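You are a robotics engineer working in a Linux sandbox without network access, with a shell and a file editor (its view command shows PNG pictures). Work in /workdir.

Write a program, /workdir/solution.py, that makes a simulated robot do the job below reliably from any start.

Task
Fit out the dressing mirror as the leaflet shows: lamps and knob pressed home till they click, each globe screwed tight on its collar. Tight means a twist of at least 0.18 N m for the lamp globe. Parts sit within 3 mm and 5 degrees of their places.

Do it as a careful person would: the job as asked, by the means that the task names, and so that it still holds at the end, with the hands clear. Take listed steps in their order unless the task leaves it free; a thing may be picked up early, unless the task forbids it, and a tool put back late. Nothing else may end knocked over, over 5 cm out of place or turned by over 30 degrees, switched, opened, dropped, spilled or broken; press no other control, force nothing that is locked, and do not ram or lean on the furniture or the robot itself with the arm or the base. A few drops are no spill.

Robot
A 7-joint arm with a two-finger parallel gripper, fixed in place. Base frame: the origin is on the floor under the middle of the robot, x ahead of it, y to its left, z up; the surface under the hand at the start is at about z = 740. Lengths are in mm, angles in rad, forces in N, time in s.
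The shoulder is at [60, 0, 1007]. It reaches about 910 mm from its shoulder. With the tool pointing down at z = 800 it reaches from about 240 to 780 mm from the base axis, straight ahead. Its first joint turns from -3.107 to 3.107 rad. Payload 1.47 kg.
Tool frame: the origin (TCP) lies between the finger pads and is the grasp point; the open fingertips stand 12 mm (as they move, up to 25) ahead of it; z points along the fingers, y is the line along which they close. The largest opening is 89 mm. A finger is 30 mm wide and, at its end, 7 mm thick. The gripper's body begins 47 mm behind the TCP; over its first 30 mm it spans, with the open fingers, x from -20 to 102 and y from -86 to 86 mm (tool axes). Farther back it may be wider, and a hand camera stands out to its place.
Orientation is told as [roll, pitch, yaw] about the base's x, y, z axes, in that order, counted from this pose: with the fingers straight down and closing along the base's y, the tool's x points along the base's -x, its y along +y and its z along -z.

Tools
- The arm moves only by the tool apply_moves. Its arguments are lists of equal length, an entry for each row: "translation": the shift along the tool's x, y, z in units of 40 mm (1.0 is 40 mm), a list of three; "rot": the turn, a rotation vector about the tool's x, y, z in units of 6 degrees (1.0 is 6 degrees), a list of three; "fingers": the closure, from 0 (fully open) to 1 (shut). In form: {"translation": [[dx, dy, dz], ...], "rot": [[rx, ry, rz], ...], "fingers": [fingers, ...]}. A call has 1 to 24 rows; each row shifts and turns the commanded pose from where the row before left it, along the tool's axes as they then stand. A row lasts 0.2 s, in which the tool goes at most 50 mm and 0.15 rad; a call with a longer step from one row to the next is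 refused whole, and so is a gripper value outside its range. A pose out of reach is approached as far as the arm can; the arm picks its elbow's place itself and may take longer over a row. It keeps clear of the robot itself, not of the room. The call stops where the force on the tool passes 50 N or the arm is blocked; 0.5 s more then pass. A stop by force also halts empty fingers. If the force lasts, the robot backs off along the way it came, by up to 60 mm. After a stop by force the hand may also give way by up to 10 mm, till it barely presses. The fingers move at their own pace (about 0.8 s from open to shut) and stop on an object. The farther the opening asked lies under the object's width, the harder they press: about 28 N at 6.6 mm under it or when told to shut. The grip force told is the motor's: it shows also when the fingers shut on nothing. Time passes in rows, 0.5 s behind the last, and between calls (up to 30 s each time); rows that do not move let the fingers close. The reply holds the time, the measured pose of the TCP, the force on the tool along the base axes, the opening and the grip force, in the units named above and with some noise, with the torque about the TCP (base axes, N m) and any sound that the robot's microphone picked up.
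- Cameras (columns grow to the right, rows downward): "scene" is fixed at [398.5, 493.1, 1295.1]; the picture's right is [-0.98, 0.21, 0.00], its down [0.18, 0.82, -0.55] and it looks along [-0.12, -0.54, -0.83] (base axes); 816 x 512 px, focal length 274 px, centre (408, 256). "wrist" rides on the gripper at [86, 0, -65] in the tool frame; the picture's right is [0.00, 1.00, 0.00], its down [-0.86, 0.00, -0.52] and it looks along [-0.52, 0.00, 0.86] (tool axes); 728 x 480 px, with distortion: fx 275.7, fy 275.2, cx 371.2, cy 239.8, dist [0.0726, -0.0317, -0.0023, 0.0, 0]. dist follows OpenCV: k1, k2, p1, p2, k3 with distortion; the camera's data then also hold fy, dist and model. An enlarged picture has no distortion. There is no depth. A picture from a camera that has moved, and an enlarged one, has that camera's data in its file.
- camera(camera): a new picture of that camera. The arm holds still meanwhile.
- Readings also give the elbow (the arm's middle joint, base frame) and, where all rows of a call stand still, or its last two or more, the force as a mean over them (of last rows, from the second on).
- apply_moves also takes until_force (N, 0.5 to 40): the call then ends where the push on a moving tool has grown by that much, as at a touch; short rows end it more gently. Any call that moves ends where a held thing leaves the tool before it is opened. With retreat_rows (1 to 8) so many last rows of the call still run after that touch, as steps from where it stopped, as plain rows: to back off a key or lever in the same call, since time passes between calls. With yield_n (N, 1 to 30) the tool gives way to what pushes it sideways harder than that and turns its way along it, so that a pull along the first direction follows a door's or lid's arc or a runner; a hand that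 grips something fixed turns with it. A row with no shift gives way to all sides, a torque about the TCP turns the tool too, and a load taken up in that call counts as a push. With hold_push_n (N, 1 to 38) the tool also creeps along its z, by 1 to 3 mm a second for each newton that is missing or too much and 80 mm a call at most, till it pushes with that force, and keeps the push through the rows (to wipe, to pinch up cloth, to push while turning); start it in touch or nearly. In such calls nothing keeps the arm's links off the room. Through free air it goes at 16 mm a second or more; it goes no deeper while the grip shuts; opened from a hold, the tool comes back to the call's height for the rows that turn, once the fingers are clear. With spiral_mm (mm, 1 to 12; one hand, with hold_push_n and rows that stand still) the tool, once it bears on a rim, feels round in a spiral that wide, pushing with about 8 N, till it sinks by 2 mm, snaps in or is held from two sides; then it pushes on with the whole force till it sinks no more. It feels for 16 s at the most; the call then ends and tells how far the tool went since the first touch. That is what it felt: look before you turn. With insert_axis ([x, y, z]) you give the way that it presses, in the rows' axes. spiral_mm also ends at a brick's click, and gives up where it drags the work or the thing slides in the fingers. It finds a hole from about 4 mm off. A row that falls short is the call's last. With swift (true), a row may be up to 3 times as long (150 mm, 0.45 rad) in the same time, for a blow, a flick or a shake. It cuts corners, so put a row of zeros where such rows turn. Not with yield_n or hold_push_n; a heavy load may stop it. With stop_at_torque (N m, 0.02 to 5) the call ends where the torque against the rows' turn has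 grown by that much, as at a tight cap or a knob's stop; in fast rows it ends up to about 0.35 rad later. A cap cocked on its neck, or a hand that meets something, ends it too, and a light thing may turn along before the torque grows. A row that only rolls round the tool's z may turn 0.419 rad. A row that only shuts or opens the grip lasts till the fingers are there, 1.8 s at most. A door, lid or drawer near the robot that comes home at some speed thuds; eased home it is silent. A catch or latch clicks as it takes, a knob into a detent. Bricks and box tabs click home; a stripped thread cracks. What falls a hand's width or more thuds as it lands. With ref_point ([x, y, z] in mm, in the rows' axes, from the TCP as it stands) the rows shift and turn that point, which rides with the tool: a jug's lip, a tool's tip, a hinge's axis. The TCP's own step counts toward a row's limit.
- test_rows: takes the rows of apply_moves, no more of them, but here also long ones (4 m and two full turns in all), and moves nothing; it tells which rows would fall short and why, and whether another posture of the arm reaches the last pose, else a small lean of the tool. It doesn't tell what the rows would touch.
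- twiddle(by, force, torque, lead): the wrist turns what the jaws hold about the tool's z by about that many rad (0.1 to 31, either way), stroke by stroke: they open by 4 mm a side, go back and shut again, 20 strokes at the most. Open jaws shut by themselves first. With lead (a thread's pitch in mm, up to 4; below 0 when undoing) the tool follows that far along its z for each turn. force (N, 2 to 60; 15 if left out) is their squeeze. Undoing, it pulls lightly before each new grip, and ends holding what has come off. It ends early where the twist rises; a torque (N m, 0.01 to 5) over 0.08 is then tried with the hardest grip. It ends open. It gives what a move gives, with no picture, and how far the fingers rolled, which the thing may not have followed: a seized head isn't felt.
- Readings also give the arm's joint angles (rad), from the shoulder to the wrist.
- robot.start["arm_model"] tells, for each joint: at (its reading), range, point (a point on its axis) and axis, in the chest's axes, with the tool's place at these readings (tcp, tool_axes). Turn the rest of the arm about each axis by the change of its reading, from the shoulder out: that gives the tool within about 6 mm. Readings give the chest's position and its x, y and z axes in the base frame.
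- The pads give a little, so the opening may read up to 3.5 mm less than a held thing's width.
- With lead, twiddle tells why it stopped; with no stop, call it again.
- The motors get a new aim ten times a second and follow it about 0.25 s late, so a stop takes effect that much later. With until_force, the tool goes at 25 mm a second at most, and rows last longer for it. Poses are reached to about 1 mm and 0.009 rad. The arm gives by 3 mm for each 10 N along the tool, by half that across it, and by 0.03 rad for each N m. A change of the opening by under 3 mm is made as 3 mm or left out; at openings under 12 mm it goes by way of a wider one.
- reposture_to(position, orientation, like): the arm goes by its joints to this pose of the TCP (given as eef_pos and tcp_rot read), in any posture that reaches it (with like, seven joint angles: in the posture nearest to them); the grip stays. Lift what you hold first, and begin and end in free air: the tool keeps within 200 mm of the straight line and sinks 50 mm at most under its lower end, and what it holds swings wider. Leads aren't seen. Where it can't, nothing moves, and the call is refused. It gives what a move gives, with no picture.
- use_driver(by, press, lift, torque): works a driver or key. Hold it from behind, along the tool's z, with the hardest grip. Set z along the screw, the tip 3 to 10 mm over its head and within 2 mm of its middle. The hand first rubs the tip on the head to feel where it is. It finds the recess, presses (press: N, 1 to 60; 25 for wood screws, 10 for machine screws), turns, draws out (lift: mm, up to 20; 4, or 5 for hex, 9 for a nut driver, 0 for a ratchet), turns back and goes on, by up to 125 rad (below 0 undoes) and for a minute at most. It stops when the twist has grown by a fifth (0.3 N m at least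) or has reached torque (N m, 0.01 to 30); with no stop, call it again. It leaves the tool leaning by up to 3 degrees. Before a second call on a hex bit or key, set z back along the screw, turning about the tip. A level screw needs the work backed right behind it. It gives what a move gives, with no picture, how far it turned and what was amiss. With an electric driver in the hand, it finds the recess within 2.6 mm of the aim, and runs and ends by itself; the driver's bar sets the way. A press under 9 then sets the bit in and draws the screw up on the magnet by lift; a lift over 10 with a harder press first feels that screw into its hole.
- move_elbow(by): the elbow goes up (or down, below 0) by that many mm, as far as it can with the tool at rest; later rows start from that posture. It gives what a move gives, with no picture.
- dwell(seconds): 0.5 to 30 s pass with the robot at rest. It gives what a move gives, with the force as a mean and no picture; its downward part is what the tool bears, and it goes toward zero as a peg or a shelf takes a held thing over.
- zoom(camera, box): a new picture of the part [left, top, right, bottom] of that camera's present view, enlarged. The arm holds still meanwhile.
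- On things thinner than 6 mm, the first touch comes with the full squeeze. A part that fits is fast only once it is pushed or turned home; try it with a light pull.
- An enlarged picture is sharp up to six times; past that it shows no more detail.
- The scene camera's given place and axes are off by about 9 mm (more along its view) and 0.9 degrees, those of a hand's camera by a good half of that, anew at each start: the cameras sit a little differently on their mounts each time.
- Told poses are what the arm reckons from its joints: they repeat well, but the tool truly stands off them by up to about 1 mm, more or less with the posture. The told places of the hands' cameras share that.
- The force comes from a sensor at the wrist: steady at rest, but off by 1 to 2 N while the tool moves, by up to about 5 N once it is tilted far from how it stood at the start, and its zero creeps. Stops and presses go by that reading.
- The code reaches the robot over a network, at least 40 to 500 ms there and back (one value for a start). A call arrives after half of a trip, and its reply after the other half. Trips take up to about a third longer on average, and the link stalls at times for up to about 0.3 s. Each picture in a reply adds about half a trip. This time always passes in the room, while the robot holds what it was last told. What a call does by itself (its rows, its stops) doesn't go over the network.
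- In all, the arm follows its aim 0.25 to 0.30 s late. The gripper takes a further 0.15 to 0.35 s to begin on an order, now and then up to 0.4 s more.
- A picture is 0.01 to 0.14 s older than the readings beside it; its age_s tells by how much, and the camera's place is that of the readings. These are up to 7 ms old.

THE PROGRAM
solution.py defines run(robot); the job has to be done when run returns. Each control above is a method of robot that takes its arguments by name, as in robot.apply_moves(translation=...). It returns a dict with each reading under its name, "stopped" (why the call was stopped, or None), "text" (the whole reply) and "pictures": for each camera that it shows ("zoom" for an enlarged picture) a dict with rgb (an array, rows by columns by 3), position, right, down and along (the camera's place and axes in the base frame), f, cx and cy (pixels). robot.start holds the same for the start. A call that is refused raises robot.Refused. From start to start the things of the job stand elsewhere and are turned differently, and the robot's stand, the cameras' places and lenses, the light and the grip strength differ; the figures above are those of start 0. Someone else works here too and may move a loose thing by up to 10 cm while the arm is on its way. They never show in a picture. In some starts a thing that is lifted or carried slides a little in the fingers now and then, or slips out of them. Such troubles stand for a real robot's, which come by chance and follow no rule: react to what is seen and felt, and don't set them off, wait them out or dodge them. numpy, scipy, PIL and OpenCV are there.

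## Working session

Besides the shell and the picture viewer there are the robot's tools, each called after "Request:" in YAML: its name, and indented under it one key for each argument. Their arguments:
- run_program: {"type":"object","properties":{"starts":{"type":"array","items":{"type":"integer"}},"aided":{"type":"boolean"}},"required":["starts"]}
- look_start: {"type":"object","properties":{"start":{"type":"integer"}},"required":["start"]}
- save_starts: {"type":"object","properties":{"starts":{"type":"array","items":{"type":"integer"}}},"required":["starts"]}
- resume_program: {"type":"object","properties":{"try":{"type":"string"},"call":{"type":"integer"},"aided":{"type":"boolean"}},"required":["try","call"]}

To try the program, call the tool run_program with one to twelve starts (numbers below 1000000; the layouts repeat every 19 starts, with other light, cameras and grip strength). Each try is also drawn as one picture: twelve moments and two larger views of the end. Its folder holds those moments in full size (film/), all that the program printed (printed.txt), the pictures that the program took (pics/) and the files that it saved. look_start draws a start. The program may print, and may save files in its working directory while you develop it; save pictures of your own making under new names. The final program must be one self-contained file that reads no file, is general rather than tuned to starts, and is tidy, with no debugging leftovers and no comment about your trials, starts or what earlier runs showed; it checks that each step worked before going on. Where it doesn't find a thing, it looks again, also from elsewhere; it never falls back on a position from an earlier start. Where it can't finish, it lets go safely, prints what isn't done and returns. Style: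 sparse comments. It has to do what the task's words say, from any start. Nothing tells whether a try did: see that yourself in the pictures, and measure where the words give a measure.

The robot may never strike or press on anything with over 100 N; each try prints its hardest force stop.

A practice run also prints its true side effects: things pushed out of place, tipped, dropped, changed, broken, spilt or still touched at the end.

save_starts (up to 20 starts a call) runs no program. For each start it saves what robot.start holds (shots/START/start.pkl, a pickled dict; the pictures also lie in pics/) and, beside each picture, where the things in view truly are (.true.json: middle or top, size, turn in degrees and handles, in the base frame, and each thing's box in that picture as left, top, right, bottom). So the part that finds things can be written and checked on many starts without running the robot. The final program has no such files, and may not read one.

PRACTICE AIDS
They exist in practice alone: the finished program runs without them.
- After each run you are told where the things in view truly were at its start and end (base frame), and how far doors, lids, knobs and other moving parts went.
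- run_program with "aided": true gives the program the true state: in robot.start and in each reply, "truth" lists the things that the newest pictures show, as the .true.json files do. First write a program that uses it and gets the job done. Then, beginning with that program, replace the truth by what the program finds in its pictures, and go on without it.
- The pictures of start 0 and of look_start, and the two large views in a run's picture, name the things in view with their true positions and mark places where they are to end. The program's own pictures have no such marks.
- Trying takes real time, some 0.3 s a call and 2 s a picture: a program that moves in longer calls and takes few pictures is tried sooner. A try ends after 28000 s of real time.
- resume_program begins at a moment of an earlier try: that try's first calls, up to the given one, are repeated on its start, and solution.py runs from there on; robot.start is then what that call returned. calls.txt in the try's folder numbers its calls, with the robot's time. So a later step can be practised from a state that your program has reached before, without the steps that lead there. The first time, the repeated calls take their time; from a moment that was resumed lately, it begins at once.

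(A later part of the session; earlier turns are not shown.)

```bash
cd /workdir; cat src/e_shape.py src/f_detect.py src/g_world.py
```

```text
# ---------------------------------------------------------------- turned shapes


def circle(r, h, count):
    t = np.arange(count) * math.tau / count
    return np.stack([r * np.cos(t), r * np.sin(t), np.full(count, h)], 1), np.stack([-np.sin(t), np.cos(t), 0 * t], 1)


class Shape:
    """A turned part: a closed (radius, height) profile, and perhaps a clear ball about the origin."""

    def __init__(self, profile, ball=0.0, unseen=()):
        self.profile, self.ball, self.unseen = np.array(profile, float), ball, unseen
        self.size = max(ball, norm(self.profile).max())
        solid = np.zeros((700, 300), np.uint8)
        if len(profile) > 2:
            cv2.fillPoly(solid, [np.round((self.profile + [0, 35]) * 10).astype(np.int32)], 1)
        self.solid = cv2.erode(solid, np.ones((3, 3), np.uint8)) > 0
        arc = [ball * flat(a)[:2] for a in np.linspace(-1.57, 1.57, 12)] if ball else []
        self.points = np.vstack([np.zeros((1, 3))] + [
            circle(r, h, 1 + round(8 * r))[0] for line in (self.profile, arc) for a, b in zip(line, line[1:])
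            for r, h in np.linspace(a, b, 2 + int(1.3 * norm(b - a)))])

    def skin(self, p, axis, every=1):
        return p + self.points[::every] @ basis(axis).T

    def below(self, axis):
        """How far it reaches down from its origin."""
        return max(self.ball, (self.profile @ [norm(axis[:2]), -axis[2]]).max())

    def outline(self, p, axis, eye, pace=2.0):
        """Points and tangents of the edges that show from `eye`."""
        B = basis(axis)
        eye = (eye - p) @ B
        aside, pieces = norm(eye[:2]), []
        for i, ((r, h), (r2, h2)) in enumerate(zip(self.profile, np.roll(self.profile, -1, 0))):
            if r > 0 and i not in self.unseen:
                pieces.append(circle(r, h, max(12, round(math.tau * r / pace))))
            if r == r2 > 0 and h2 - h > 2.5 and aside > 1.2 * r:
                heights = np.linspace(h + 0.8, h2 - 0.8, max(2, round((h2 - h) / pace)))[:, None]
                for way in (-1, 1):
                    foot = r * flat(heading(eye) + way * math.acos(r / aside))
                    pieces.append((foot + heights * UP, 0 * heights + UP))
        if self.ball:
            share = self.ball / norm(eye)
            ring = circle(self.ball * math.sqrt(1 - share ** 2), self.ball * share, round(math.tau * self.ball / pace))
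            pieces.append([x @ basis(unit(eye)).T for x in ring])
        P, T = (np.vstack(x) for x in zip(*pieces))
        ray = P[:, None] + unit(eye - P)[:, None] * np.r_[0.5, 1, 1.5, 2:42:1.5][:, None]
        rows = np.clip(ray[..., 2] * 10 + 350.5, 0, 699).astype(int)
        columns = np.clip(norm(ray[..., :2]) * 10 + 0.5, 0, 299).astype(int)
        shows = ~self.solid[rows, columns].any(1)
        return p + P[shows] @ B.T, T[shows] @ B.T


CAPSULE = Shape([(0, -18.5), (5, -18.5), (6, -17.5), (6, -6.5), (8, -6.5), (8, 1.5), (8, 15.5), (5, 18.5), (0, 18.5)])
SHAPES = {
    "collar": Shape([(13.5, -4), (20, -4), (20, 3.6), (13.5, 4), (12.5, 3), (12.5, -3)], unseen=(0,)),
    "warm": CAPSULE,
    "daylight": CAPSULE,
    "globe": Shape([(13.2, -25.5), (15.5, -25.5), (15.5, -16.5), (12.4, -16.5), (12.4, -24.7)], ball=23.5),
    "knob": Shape([(0, 3), (3.3, 3), (3.3, -9), (13, -9), (13, 7.5), (11.5, 9), (0, 9)], unseen=(1,)),
    "cup": Shape([(6.5, -14), (12, -14), (12, 0), (6.5, 0)], unseen=(0,)),
}
BALL = Shape([(0, 0)], ball=23.5)
SOCKET = Shape([(6.35, -10), (12, -10), (12, -1.2), (10.8, 0), (7.35, 0), (6.35, -1)], unseen=(0, 1))
LIT_SOCKET = Shape([(0, -10), (12, -10), (12, -1.2), (10.8, 0), (8, 0), (8, 8), (8, 22), (5, 25), (0, 25)], unseen=(1,))
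SPINDLE = Shape([(0, -12), (3, -12), (3, -1), (2, 0), (0, 0)], unseen=(1,))


def trace(view, shape, p, axis, pace=2.0):
    """A shape's edges: their points in space, their pixels and their normals in the picture."""
    P, T = shape.outline(p, axis, view.eye, pace)
    u = view.pixels(P)
    return P, u, unit(view.pixels(P + 0.1 * T) - u)[:, ::-1] * [1, -1]


def evenly(n):
    """Doubled-angle normals, weighted so that every edge direction counts alike."""
    doubled = np.stack([n[:, 0] ** 2 - n[:, 1] ** 2, 2 * n[:, 0] * n[:, 1]], 1)
    weight = 1 / (np.exp(3 * (doubled @ doubled.T - 1)).sum(1) + 1)
    return doubled * weight[:, None] / max(weight.sum(), 1e-9)


def shows(view, p, size=15):
    return view.inside(view.pixels(p), 0.6 * size * view.scale(p))


def support(views, shape, p, axis):
    """How well the pictures bear the shape's edges out, from about 0 to 1."""
    total, count = 0.0, 5
    for view in views:
        _, u, n = trace(view, shape, p, axis)
        shrink = max(1, round(view.scale(p) / 2.2))
        ok = view.inside(u)
        u = (u[ok] + 0.5) / shrink - 0.5 + grid([-0.6, 0, 0.6], [-0.6, 0, 0.6])[:, None]
        total += ok.sum() * (sample(view.field(shrink), u) * evenly(n[ok])).sum((1, 2)).max()
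        count += 0.5 * (ok.sum() + len(ok))
    return total / count


def scan(view, shape, p, axis, reach, least=None):
    """Slides the shape over the picture near p: the best (score, place), or all peaks over `least`."""
    _, u, n = trace(view, shape, p, axis, 1.6)
    shrink = max(1, round(view.scale(p) / 1.3))
    u = (u + 0.5) / shrink - 0.5
    span = math.ceil(reach * view.scale(p) / shrink)
    corner = np.floor(u.min(0)).astype(int) - 2
    size = np.ceil(u.max(0)).astype(int) - corner + 3
    if size.max() > 250:
        return []
    stamp = np.zeros((size[1], size[0], 2), np.float32)
    np.add.at(stamp, tuple(np.round(u - corner).astype(int).T[::-1]), evenly(n))
    shift = np.float32([[1, 0, span - corner[0]], [0, 1, span - corner[1]]])
    window = cv2.warpAffine(view.field(shrink), shift, tuple(map(int, size + 2 * span)), flags=cv2.INTER_NEAREST)
    score = blur(cv2.matchTemplate(window, stamp, cv2.TM_CCORR), 0.7)
    peaks = (score == cv2.dilate(score, np.ones((13, 13)))) & (score >= (score.max() if least is None else least))
    return [(score[i, j], view.ground(view.pixels(p) + (np.array([j, i]) - span) * shrink, p[2]))
            for i, j in np.argwhere(peaks)[:12]]


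def edges(view, u, n, reach):
    """The distance along each normal to the likeliest edge, and its weight."""
    steps = np.arange(-math.ceil(2 * reach) - 2, math.ceil(2 * reach) + 3) / 2
    line = u[:, None] + steps[:, None] * n[:, None]
    strip = sum(sample(view.log, line + k * n[:, None, ::-1] * [1, -1]) for k in (-1, 0, 1)) / 3
    slope, steps = norm(strip[:, 2:] - strip[:, :-2]), steps[2:-2]
    before, here, after = slope[:, :-2], slope[:, 1:-1], slope[:, 2:]
    merit = np.sqrt(here) * (here >= before) * (here > after) * np.exp(-(steps / reach) ** 2)
    best = np.arange(len(u)), merit.argmax(1)
    offset = steps[best[1]] + (before - after)[best] / np.minimum(4 * (before - 2 * here + after)[best], -1e-6)
    weight = np.minimum(here[best] / 0.06, 1) * (merit[best] > 0.1) * view.inside(u)
    return np.where(weight > 0, offset, 0), weight


def fit(views, shape, p, axis, free_tilt=False, height=0.02, reaches=(2.5, 2, 1.2, 0.8, 0.5, 0.4)):
    """Pulls a shape onto the edges in the pictures; `height` is the stiffness that keeps its z."""
    z = p[2]
    for reach in reaches:
        H = np.diag([1e-3, 1e-3, height, *[1.0 if free_tilt else 1e9] * 3])
        g = np.r_[0, 0, height * (z - p[2]), 0, 0, 0]
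        for view in views:
            P, u, n = trace(view, shape, p, axis, 1.2)
            scale = view.scale(p)
            offset, weight = edges(view, u, n, max(reach * scale, 1.2))
            shift = np.stack([((view.pixels(P + d) - u) * n).sum(1) for d in np.eye(3) / 10], 1) * 10 / scale
            J = np.hstack([shift, np.cross(P - p, shift)])
            weight = weight * min(scale / 4, 1) ** 2 / (1 + (offset / max(0.5 * reach * scale, 0.7)) ** 2)
            H += J.T @ (J * weight[:, None])
            g += J.T @ (weight * offset / scale)
        step = np.linalg.solve(H, g)
        step /= max(1, norm(step[:3]) / 3, norm(step[3:]) / 0.2)
        p, axis = p + step[:3], turn(step[3:]) @ axis
    return p, axis


# ---------------------------------------------------------------- loose parts

LAMPS = ("warm", "daylight")
CORNERS = np.array([[-1, -1], [1, -1], [1, 1], [-1, 1]])
USUAL_SUPPORT = {"collar": 0.62, "warm": 0.36, "daylight": 0.36, "globe": 0.46, "knob": 0.62, "cup": 0.68}
CREDIBLE = 0.68


def fan(*rings):
    return [leaning(angle * DEG, i * math.tau / count) for angle, count in rings for i in range(count)]


LAMP_AXES = fan((0, 1), (90, 24), (65, 12), (115, 12))
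AXES = {
    "collar": fan((0, 1), (20, 8)),
    "warm": LAMP_AXES,
    "daylight": LAMP_AXES,
    "globe": fan((0, 1), (20, 6), (78, 24), (105, 20), (135, 16), (159, 10), (180, 1)),
    "knob": fan((0, 1), (22, 6), (90, 16), (180, 1)),
    "cup": [UP],
}


@dataclass(eq=False)
class Part:
    kind: str
    p: np.ndarray
    axis: np.ndarray
    score: float = 1.0
    failed: tuple = ()

    @property
    def shape(self):
        return SHAPES[self.kind]

    @property
    def bottom(self):
        return self.p[2] - self.shape.below(self.axis)

    def spine(self):
        """Points along its middle, and its thickness round them."""
        if self.kind in LAMPS:
            return self.p + np.linspace(-12, 12, 5)[:, None] * self.axis, 8
        return self.p[None], {"collar": 20, "globe": 24, "knob": 13, "cup": 12}[self.kind]

    def overlaps(self, other):
        (a, ra), (b, rb) = self.spine(), other.spine()
        if "cup" in (self.kind, other.kind) and any(x.kind in LAMPS and tilt(x.axis) < 0.5 for x in (self, other)):
            return False
        return norm(a[:, None] - b).min() < max(ra, rb) + 0.25 * min(ra, rb)


def warmth(log):
    return log[..., 0] - log[..., 2]


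def tint(view, p, axis):
    """How much warmer a lamp's head looks than its white band."""
    side = unit(np.cross(axis, view.eye - p))
    front = np.cross(side, axis)
    ring = np.array([front * math.cos(a) + side * math.sin(a) for a in np.linspace(-0.9, 0.9, 7)]) * 8
    head, band = (np.median(warmth(sample(view.log, view.pixels(p + ring + np.array(heights)[:, None, None] * axis))))
                  for heights in ((5, 9, 13, 17), (-4, -2.5, -1)))
    return head - band


def likeness(views, kind, p, axis):
    """About 1 for a part that is really there."""
    score = support(views, SHAPES[kind], p, axis) / USUAL_SUPPORT[kind]
    if kind == "globe":
        score *= np.clip(support(views, BALL, p, axis) / 0.33, 0.3, 1.1)
    if kind in LAMPS:
        share = max(tint(view, p, axis) / (0.7 if kind == "warm" else -0.25) for view in views)
        score *= np.clip(share, 0.3 + 0.5 * (tilt(axis) < 0.3), 1)
    return score


def best_views(world, views, p, size):
    views = [view for view in views if shows(view, p, size) and not world.hides(p, view.eye)]
    return sorted(views, key=lambda view: norm(view.eye - p) / view.f)[:4]


def settle(world, views, kind, p, reach, axes=None, head=0):
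    """The best fitting part of that kind whose middle, or the point `head` up its axis, is near p."""
    shape, free = SHAPES[kind], kind != "cup"
    views = best_views(world, views, p, shape.size)
    if not views:
        return None
    guesses = [(score, q, axis) for axis in axes or AXES[kind]
               for score, q in scan(views[0], shape, p - head * axis, axis, reach)]
    fits = []
    for _, q, axis in guesses[:1] + sorted(guesses[1:], key=lambda guess: -guess[0])[:4 if kind in LAMPS else 2]:
        q, axis = fit(views[:1], shape, q, axis, free, 1, (2.5, 1.5, 1))
        levels = world.levels(q, shape.size)
        q = max((views[0].ground(views[0].pixels(q), level + shape.below(axis)) for level in levels),
                key=lambda q: support(views, shape, q, axis))
        q, axis = fit(views, shape, q, axis, free, 1, (2, 1.5, 1, 0.7, 0.5, 0.4))
        part = Part(kind, q, axis, likeness(views, kind, q, axis))
        part.score -= 0.06 * max(min(abs(part.bottom - level) for level in levels) - 3, 0)
        fits.append(part)
    return max(fits, key=lambda part: part.score, default=None)


def hints(world, view, allowed):
    """Places in one picture that are worth a closer fit: (strength, kind, place)."""
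    found = []
    for u in grid(np.arange(60, view.size[0], 121), np.arange(60, view.size[1], 120)):
        spots = [p for p in view.ground(u + 50 * CORNERS, BOARD) if allowed(p)]
        if spots:
            level = max(np.median(world.ground(np.array(spots))), BOARD - 2)
            for kind, shape, rise in (("collar", SHAPES["collar"], 4), ("globe", SHAPES["globe"], 25.5),
                                      ("globe", BALL, 20), ("knob", SHAPES["knob"], 9), ("cup", SHAPES["cup"], 16)):
                p = view.ground(u, level + rise)
                found += [(score / USUAL_SUPPORT[kind], kind, q)
                          for score, q in scan(view, shape, p, UP, 64 / view.scale(p), 0.2)]
    shade = warmth(view.log - world.white)
    for kind, mask in (("warm", shade > 1.05), ("daylight", shade < -0.25)):
        depth = cv2.distanceTransform((mask & (view.blind == 0)).astype(np.uint8), cv2.DIST_L2, 5)
        for row, column in np.argwhere((depth == cv2.dilate(depth, np.ones((15, 15)))) & (depth > 2.5)):
            p = view.ground([column, row], world.ground(view.ground([column, row], 756)) + 9)
            if 2.5 < depth[row, column] / view.scale(p) < 11:
                found.append((0.5 + view.log[row, column].max() / 50, kind, p))
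    return found


def find_parts(world, views, allowed, known=()):
    """The known parts, and others that the pictures show where `allowed` holds, likeliest first."""
    tried, parts = [(part.kind, part.p) for part in world.fitted_parts()], list(known)
    for _, kind, p in sorted((h for view in views for h in hints(world, view, allowed)), key=lambda h: -h[0]):
        if not allowed(p) or any(k == kind and norm(q - p) < 6 for k, q in tried):
            continue
        if any(x.score > 0.9 and norm(x.spine()[0] - p).min() < 0.8 * x.spine()[1]
               and x.shape.size >= SHAPES[kind].size - 4 for x in parts):
            continue
        tried.append((kind, p))
        part = settle(world, views, kind, p, 9, head=10 * (kind in LAMPS))
        if part and part.score > CREDIBLE and not world.mimics(part):
            parts.append(part)
    kept = []
    for part in sorted(parts, key=lambda x: -x.score - 0.1 * (x in known) + 0.25 * (x.kind == "knob")):
        if not any(part.overlaps(other) for other in kept):
            kept.append(part)
    return kept


# ---------------------------------------------------------------- the table

MAP = Sheet((-400, -900), (1000, 900), 2)


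def disc(r):
    y, x = np.mgrid[-int(r):int(r) + 1, -int(r):int(r) + 1]
    return (np.hypot(x, y) <= r + 0.01).astype(np.uint8)


def opened(mask, r):
    return cv2.morphologyEx(mask.astype(np.uint8), cv2.MORPH_OPEN, disc(r)) > 0


def patches(mask, least):
    """Outer contours of at least so many cells, largest first."""
    contours = cv2.findContours(mask.astype(np.uint8), cv2.RETR_EXTERNAL, cv2.CHAIN_APPROX_NONE)[0]
    return [c[:, 0] for c in sorted(contours, key=cv2.contourArea, reverse=True) if cv2.contourArea(c) > least]


def hull(shape, points):
    corners = cv2.convexHull(np.round(points).astype(np.int32))
    return cv2.fillConvexPoly(np.zeros(shape, np.uint8), corners, 1) > 0


def rectangle(points, z):
    """The slab that most of a contour follows."""
    def gaps(x):
        return (np.abs((points - x[:2]) @ turn(x[4] * UP)[:2, :2]) - x[2:4]).max(1)

    fits = []
    for angle in np.arange(0, 90, 15) * DEG:
        low, high = np.percentile(points @ turn(angle * UP)[:2, :2], [8, 92], axis=0)
        guess = np.r_[turn(angle * UP)[:2, :2] @ (low + high) / 2, (high - low) / 2, angle]
        fits.append(least_squares(gaps, guess, loss="cauchy", f_scale=2, x_scale=[1, 1, 1, 1, 0.005]))
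    x = min(fits, key=lambda result: result.cost).x
    return Slab(at_height(x, z), x[4], tuple(x[2:4] + 1))


class World:
    def __init__(self):
        self.frame = None
        self.boards, self.parts = [], []
        self.fitted = [[] for _ in SEATS]
        self.white = np.zeros(3)
        self.top = np.zeros(MAP.shape, bool)
        self.tall = np.full(MAP.shape, RIM + 45, np.float32)

    def seat(self, number, z):
        return self.frame.point(SEATS[number], z)

    def mark(self, number):
        """What shows at a seat: a shape and the height of its origin."""
        kinds = self.fitted[number]
        if "globe" in kinds:
            return SHAPES["globe"], SEATED["globe"]
        return (SPINDLE, SHAFT_TOP) if number == SHAFT else (LIT_SOCKET if len(kinds) > 1 else SOCKET, RIM)

    def fitted_parts(self):
        return [Part(kind, self.seat(i, SEATED[kind]), UP) for i, kinds in enumerate(self.fitted) for kind in kinds]

    def mimics(self, part):
        """Whether a find is more likely a socket, or something already fitted, than a loose part."""
        if part.kind == "cup" and self.ground(part.p) != BOARD:
            return True
        sockets = [Part("cup", self.seat(i, DECK + 9), UP) for i in range(SHAFT)] if part.kind == "knob" else []
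        layer = {"warm": 1, "daylight": 1, "globe": 2}
        return any(part.overlaps(other) for other in sockets + self.fitted_parts()
                   if layer.get(other.kind, 0) >= layer.get(part.kind, 0))

    def ground(self, points, margin=0.0):
        z = np.full(points.shape[:-1], TABLE)
        for slab in self.boards + [self.frame] * (self.frame is not None):
            z = np.where(slab.covers(points, margin), slab.centre[2], z)
        return z

    def levels(self, p, size):
        """The heights that a thing near p may rest on."""
        levels = set(self.ground(p + circle(size, 0, 12)[0]))
        if min(norm(self.seat(i, p[2]) - p) for i in range(len(SEATS))) < size + 12:
            levels |= {DECK + 6, DECK + 12, RIM}
        return levels

    def hides(self, p, eye):
        """Whether the frame stands between a point beside it and the eye."""
        edge = p + (eye - p) * max(DECK - p[2], 0) / (eye[2] - p[2])
        return self.frame.covers(edge, 2) and not self.frame.covers(p)

    def may_hold(self, p):
        cells = MAP.cells(p + circle(22, 0, 8)[0])
        return sample(self.top.view(np.uint8), cells).any() and not (sample(self.tall, cells) > 0).all()

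    def chart(self, views):
        """Maps the bare table, the boards on it and whatever else stands there."""
        rims = [sample(view.log, view.pixels(p + circle(9, 0, 20)[0]))
                for view in views for p in (self.seat(i, RIM) for i in range(SHAFT)) if shows(view, p)]
        if rims and not any(self.fitted):
            rims = np.vstack(rims)
            self.white = np.median(rims - rims[:, 1:2], axis=0)
        bare, lit, wood, seen = (np.zeros(MAP.shape, np.float32) for _ in range(4))
        for view in views:
            image, covered = MAP.unfold(view, TABLE)
            image = blur(image, 1) - self.white
            grey_green = covered & (np.abs(warmth(image) + 0.11) < 0.12) & (image @ [-1, 2, -1] > 0.025)
            bare += grey_green
            lit += grey_green & (image[..., 1] > np.percentile(view.log[..., 1], 85) - 0.45)
            image, covered = MAP.unfold(view, BOARD)
            wood += covered & (warmth(image - self.white) > 0.3)
            seen += covered
        places = MAP.points(0)
        frame = self.frame.covers(places, 6)
        bare, lit = (opened(x & ~frame, 3) for x in (bare > 0, lit > 0.3 * seen))
        whole = patches(cv2.dilate((lit | frame).astype(np.uint8), disc(6)), 0)[0]
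        self.top = cv2.erode(hull(MAP.shape, whole).astype(np.uint8), disc(6)) > 0
        wood = opened((wood > 0.4 * seen) & self.top & ~frame, 2)
        self.boards = [rectangle(MAP.low + rim * MAP.cell, BOARD) for rim in patches(wood, 3000)
                       if wood[hull(MAP.shape, rim)].mean() > 0.5 and radius(MAP.point(rim.mean(0), 0)) < 800]
        known = bare | frame | (self.ground(places) > TABLE)
        outward = places - at_height(SHOULDER, 0)
        distance = norm(outward)
        behind = (distance > 680) & (unit(outward) @ flat(bearing(self.frame.centre)) > 0.8)
        self.tall[:] = 0
        for rim in patches(opened((self.top | behind) & (seen > 0) & ~known, 8), 2200):
            patch = hull(MAP.shape, np.vstack([rim, rim + 100 * unit(outward[rim[:, 1], rim[:, 0], :2])])) & ~known
            self.tall[patch] = TABLE + np.minimum(25 + 2.2 * (distance[patch] - distance[patch].min()), 260)
        self.top &= seen > 0

    def relief(self, sheet, skip=None):
        """The height of everything known, cell by cell."""
        places = sheet.points(0)
        heights = np.maximum(sample(self.tall, MAP.cells(places)), self.ground(places, 0.3)).astype(np.float32)
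        things = [(part.shape, part.p, part.axis) for part in self.parts + self.fitted_parts() if part is not skip]
        if self.frame:
            things += [(SOCKET, self.seat(i, RIM), UP) for i in range(SHAFT)] + [(SPINDLE, self.seat(SHAFT, SHAFT_TOP), UP)]
        for shape, p, axis in things:
            if (sheet.cells(p) > -30).all() and (sheet.cells(p) < np.array(sheet.shape[::-1]) + 30).all():
                points = shape.skin(p, axis, 1 if sheet.cell < 2 else 5)
                np.maximum.at(heights, sheet.index(points), points[:, 2])
        return heights
```

```bash
cd /workdir; cat src/h_plan.py
```

```text
# ---------------------------------------------------------------- planning

PITCHES = np.array([0, -12, 12, -25, 25, 38, -35, 50, 60]) * DEG
SEATING_PITCH = {"collar": (-26, 40), "warm": (-26, 67), "daylight": (-26, 67), "globe": (-15, 27), "knob": (-26, 40)}
LAYING_PITCH = (-36, 63)
HOVER = 45.0
REGRASP = 12.0


def box(low, high, pace):
    """Points on the faces of a box."""
    points = grid(*(np.linspace(a, b, 1 + math.ceil((b - a) / pace)) for a, b in zip(low, high)))
    return points[((points == low) | (points == high)).any(1)]


FINGER = box((-15, 0, 0), (15, 7, 15), 5)
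FINGER = np.vstack([FINGER[(FINGER[:, 2] < 15) | (np.abs(FINGER[:, 0]) == 15)], grid([-15, 0, 15], [0, 7], np.arange(20, 66, 7))])
BODY = np.vstack([box((-38, -86, -100), (38, 86, -47), 18), box((38, -48, -95), (102, 48, -54), 18),
                  box((-70, -50, -175), (60, 50, -110), 25)] + [circle(r, z, 36)[0] for r, z in ((110, -205), (131, -247))])


def fingers(opening):
    x, y, back = FINGER.T
    y = opening / 2 + y * (1 + back / 14)
    return np.vstack([np.stack([x, way * y, tip(opening) - back], 1) for way in (-1, 1)])


class Relief:
    """Heights of the surroundings, widened by a margin."""

    def __init__(self, sheet, heights, margin):
        self.sheet, self.heights = sheet, cv2.dilate(heights, disc(margin / sheet.cell))

    def depth(self, points):
        """How far the deepest of the points lies under the surface."""
        return (self.heights[self.sheet.index(points)] - points[..., 2]).max(-1)


def skyline(world, margin, skip=None):
    sheet = Sheet((-400, -900), (1100, 1000), 4)
    return Relief(sheet, world.relief(sheet, skip), margin)


def close_ups(world, p, margins, skip=None):
    sheet = Sheet(p - 110, p + 110, 0.75)
    heights = world.relief(sheet, skip)
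    return [Relief(sheet, heights, margin) for margin in margins]


def strain(p, R, rises=(0, HOVER)):
    """How awkward it is for the arm to come down to a pose; infinite out of reach."""
    return 0.3 * max(min(postures(p + rise * UP, R)[1], default=np.inf) for rise in rises)


def upright_pitch(axis):
    """The pitch of the hand that stands an axis, given in tool axes, upright."""
    return math.atan2(axis[0], -axis[2])


def aligned(axis, goal):
    across = np.cross(axis, goal)
    return turn(unit(across) * math.atan2(norm(across), axis @ goal))


def regrasps(kind, axis, slack=0):
    """How often a part that is held with this axis has to be laid down and taken anew."""
    pitch = upright_pitch(axis) / DEG
    low, high = SEATING_PITCH[kind]
    if abs(axis[1]) < 0.2 and low - slack <= pitch <= high + slack:
        return 0
    gap = abs(wrap((pitch - np.mean(LAYING_PITCH)) * DEG)) / DEG - np.ptp(LAYING_PITCH) / 2
    return 1 if kind in LAMPS or (gap <= 0 and abs(axis[1]) < 0.2) else 2 + max(gap - 78, 0) / 30


def bare_pin(held, width):
    """How much of a held lamp's lower end stands clear of the fingers, for many places of its middle."""
    edge = np.linspace(-15, 15, 21)
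    x, back = np.r_[edge, 0 * edge - 15, 0 * edge + 15], np.r_[0 * edge, edge + 15, edge + 15]
    offsets = np.stack([x, 0 * x + width / 2, tip(width) - back], 1) - held.p[..., None, :]
    along = offsets @ held.axis
    return np.where(norm(offsets) ** 2 - along ** 2 < 14 ** 2, along, 99).min(-1) + held.shape.below(UP)


def flanks(part, R):
    """Where each of the two fingers would touch a part, in tool axes from its middle."""
    points = part.shape.skin(0, part.axis) @ R
    slack = 1.0 if part.kind == "globe" else 0.2
    sides = [points[y > y.max() - slack] for y in (-points[:, 1], points[:, 1])]
    return np.array([side[np.linspace(0, len(side) - 1, 14).astype(int)] for side in sides])


@dataclass
class Grasp:
    cost: float
    p: np.ndarray
    R: np.ndarray
    width: float
    opening: float

    def above(self, rise):
        way = UP - self.R[2, 1] * self.R[:, 1]
        return self.p + rise * way / way[2]


def attitudes(part):
    """Hand axes in which the fingers can close on a part, each with its cost."""
    slant, facing = tilt(part.axis), heading(part.axis)
    square, all_round = [facing, facing + math.pi], list(np.arange(36) * 10 * DEG)
    if part.kind == "globe":
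        sides = square + [side for side in all_round if abs(part.axis @ flat(side + math.pi / 2)) < 0.3]
        found = [(hand(side, pitch), 0) for side in sides for pitch in PITCHES]
    elif slant < 30 * DEG or slant > 150 * DEG:
        base = aligned(UP, part.axis * np.sign(part.axis[2]))
        found = [(base @ hand(side, pitch), 0) for side in square + all_round for pitch in PITCHES]
    else:
        found = [(hand(side, pitch), 0) for side in square for pitch in [math.pi / 2 - slant - 25 * DEG, *PITCHES]]
        for skew in np.array([0, -15, 15, -28, 28, -40, 40]) * DEG if part.kind in LAMPS else []:
            base = aligned(flat(facing), part.axis)
            found += [(base @ hand(side + math.pi / 2 + skew, pitch), 2 + 8 * skew ** 2) for side in square for pitch in PITCHES]
    for R, cost in found:
        cost += REGRASP * regrasps(part.kind, part.axis @ R) + 2 * R[2, 0] ** 2 + 25 * R[2, 1] ** 2
        yield R, cost + 4 * sum(norm(rotvec(R.T @ failed)) < 0.3 for failed in part.failed)


def plan_grasp(world, part, like=None):
    """The best way to take a part, or None."""
    around = skyline(world, 12, part)
    rooms = list(zip((5.0, 3.5, 2.2, 1.5), close_ups(world, part.p, (5, 2.5, 1.1, 0), part), (0, 1, 3, 7)))
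    options = [(cost + (0 if like is None else 3 * min(norm(rotvec(like.T @ R)), 1)), R) for R, cost in attitudes(part)]
    best = Grasp(np.inf, part.p, DOWN, 0, 0)
    for base, R in sorted(options, key=lambda option: option[0]):
        if base >= best.cost:
            break
        axis, contact = part.axis @ R, flanks(part, R)
        low, high = contact[..., 1].min(), contact[..., 1].max()
        width = high - low
        middle = part.p + R @ [0, (low + high) / 2, 6 - tip(width)]
        base += strain(middle, R)
        if base >= best.cost:
            continue
        way = unit(UP - R[2, 1] * R[:, 1])
        row = middle + np.arange(-26, 26.1, 1.5)[:, None] * np.cross(R[:, 1], way)
        floor = np.maximum(around.depth(row[:, None] + BODY @ R.T) + 6, -14)
        for gap, room, penalty in rooms:
            if base + penalty >= best.cost:
                break
            swept = np.vstack([fingers(width + 2 * gap), fingers(width)]) @ R.T
            rise = np.maximum(room.depth(row[:, None] + swept) + 1.5, floor)
            places = row[:, None] + (rise[:, None] + [0, 1, 2, 4, 6, 8, 10, 13])[..., None] * way / way[2]
            held = Part(part.kind, (part.p - places) @ R, axis)
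            touch = held.p[..., None, None, :] + contact
            inside = np.minimum(15 - np.abs(touch[..., 0]), tip(width) - touch[..., 2])
            share = np.clip(inside / 2, 0, 1).mean(-1).min(-1)
            cost = base + penalty + 5 * (1 - share) + 20 * np.maximum(0.5 - share, 0) + np.where(share < 0.25, np.inf, 0)
            cost += (held.p[..., 0] / (20 if part.kind in LAMPS else 6)) ** 2 + 0.02 * inside.mean((-1, -2))
            if part.kind in LAMPS and not regrasps(part.kind, axis):
                pin = bare_pin(held, width)
                cost += np.where(pin < (14 if tilt(part.axis) < 0.5 else 6.5), REGRASP + 1, 0.5 * np.maximum(9 - pin, 0))
            i = np.unravel_index(cost.argmin(), cost.shape)
            if cost[i] < best.cost:
                best = Grasp(cost[i], places[i], R, width, width + 2 * gap)
    return best if best.cost < np.inf else None


def shortfall(around, room, p, R, width):
    """How far the hand has to stay above a pose, and be able to open there."""
    swept = np.vstack([fingers(width), fingers(width + 10)])
    return max(0, room.depth(p + swept @ R.T) + 1, around.depth(p + BODY @ R.T) + 6)


def plan_seating(world, held, width, goal, like=None):
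    """The hand's pose that brings a held part upright to `goal`, or as near above it as there is room; or None."""
    around, (room,) = skyline(world, 12), close_ups(world, goal, (1,))
    sides = np.arange(24) * 15 * DEG if like is None else [heading(like[:, 0])]
    poses = []
    for side in sides:
        R = hand(side, upright_pitch(held.axis))
        R = aligned(R @ held.axis, UP) @ R
        p = goal - R @ held.p
        rise = shortfall(around, room, p, R, width)
        crowding = max(0, around.depth(p + BODY @ R.T) + 25) / 10
        poses.append((strain(p, R, (0, 80)) + rise + crowding, p + rise * UP, R))
    cost, p, R = min(poses, key=lambda pose: pose[0])
    return (p, R) if cost < np.inf else None


def unrest(kind, axis):
    """The cost of laying a part down with this axis."""
    slant = tilt(axis) / DEG
    if kind in LAMPS:
        return 4 * abs(slant - 90)
    if kind == "globe":
        return min(2 * slant, REGRASP + max(slant - 78, 0) / 8 + 2 * max(78 - slant, 0))
    return min(2 * slant, REGRASP + 3 * abs(slant - 90), 2 * REGRASP + 3 * (180 - slant))


def free_spots(world, near):
    """Level, roomy places within easy reach, best first."""
    heights = world.relief(MAP)
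    rough = (cv2.dilate(heights, disc(2)) - cv2.erode(heights, disc(2)) > 1) | (heights > BOARD + 1) | ~world.top
    room = cv2.distanceTransform((~rough).astype(np.uint8), cv2.DIST_L2, 5) * MAP.cell
    rim = cv2.distanceTransform(world.top.astype(np.uint8), cv2.DIST_L2, 5) * MAP.cell
    places = MAP.points(0)
    merit = (np.minimum(room, 75) + 0.5 * np.minimum(rim, 130) - ((radius(places) - 520) / 22) ** 2
             - 0.03 * norm(places - at_height(near, 0)) - 1000 * (room < 28))
    spots = []
    while len(spots) < 3 and merit.max() > -500:
        cell = np.unravel_index(merit.argmax(), merit.shape)
        spots.append(at_height(places[cell], heights[cell]))
        merit[norm(places - places[cell]) < 70] = -1000
    return spots


def plan_laying(world, held, width, near, like=None):
    """The hand's pose that lays a held part on a free spot, well placed for the next grasp; or None."""
    pitch = min(np.arange(*LAYING_PITCH, 0.5) * DEG, key=lambda pitch: unrest(held.kind, hand(0, pitch) @ held.axis) + pitch ** 2)
    around, poses = skyline(world, 12), []
    for rank, spot in enumerate(free_spots(world, near if like is None else like[0])):
        room, = close_ups(world, spot, (4,))
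        for side in np.arange(12) * 30 * DEG if like is None else [heading(like[1][:, 0])]:
            R = hand(side, pitch)
            if tilt(R @ held.axis) < 20 * DEG and held.kind not in LAMPS:
                R = aligned(R @ held.axis, UP) @ R
            part = Part(held.kind, spot + (held.shape.below(R @ held.axis) + 0.3) * UP, R @ held.axis)
            p = part.p - R @ held.p
            rise = shortfall(around, room, p, R, width)
            detour = 0.7 * rank if like is None else norm(p - like[0]) / 10
            poses.append((strain(p, R) + rise + detour, p + rise * UP, R, part))
    poses = sorted((pose for pose in poses if pose[0] < np.inf), key=lambda pose: pose[0])[:16]

    def total(pose):
        grasp = plan_grasp(world, pose[3])
        return pose[0] + (grasp.cost if grasp else 100)

    if poses and like is None and tilt(poses[0][3].axis) > 20 * DEG:
        poses.sort(key=total)
    return poses[0][1:3] if poses else None
```

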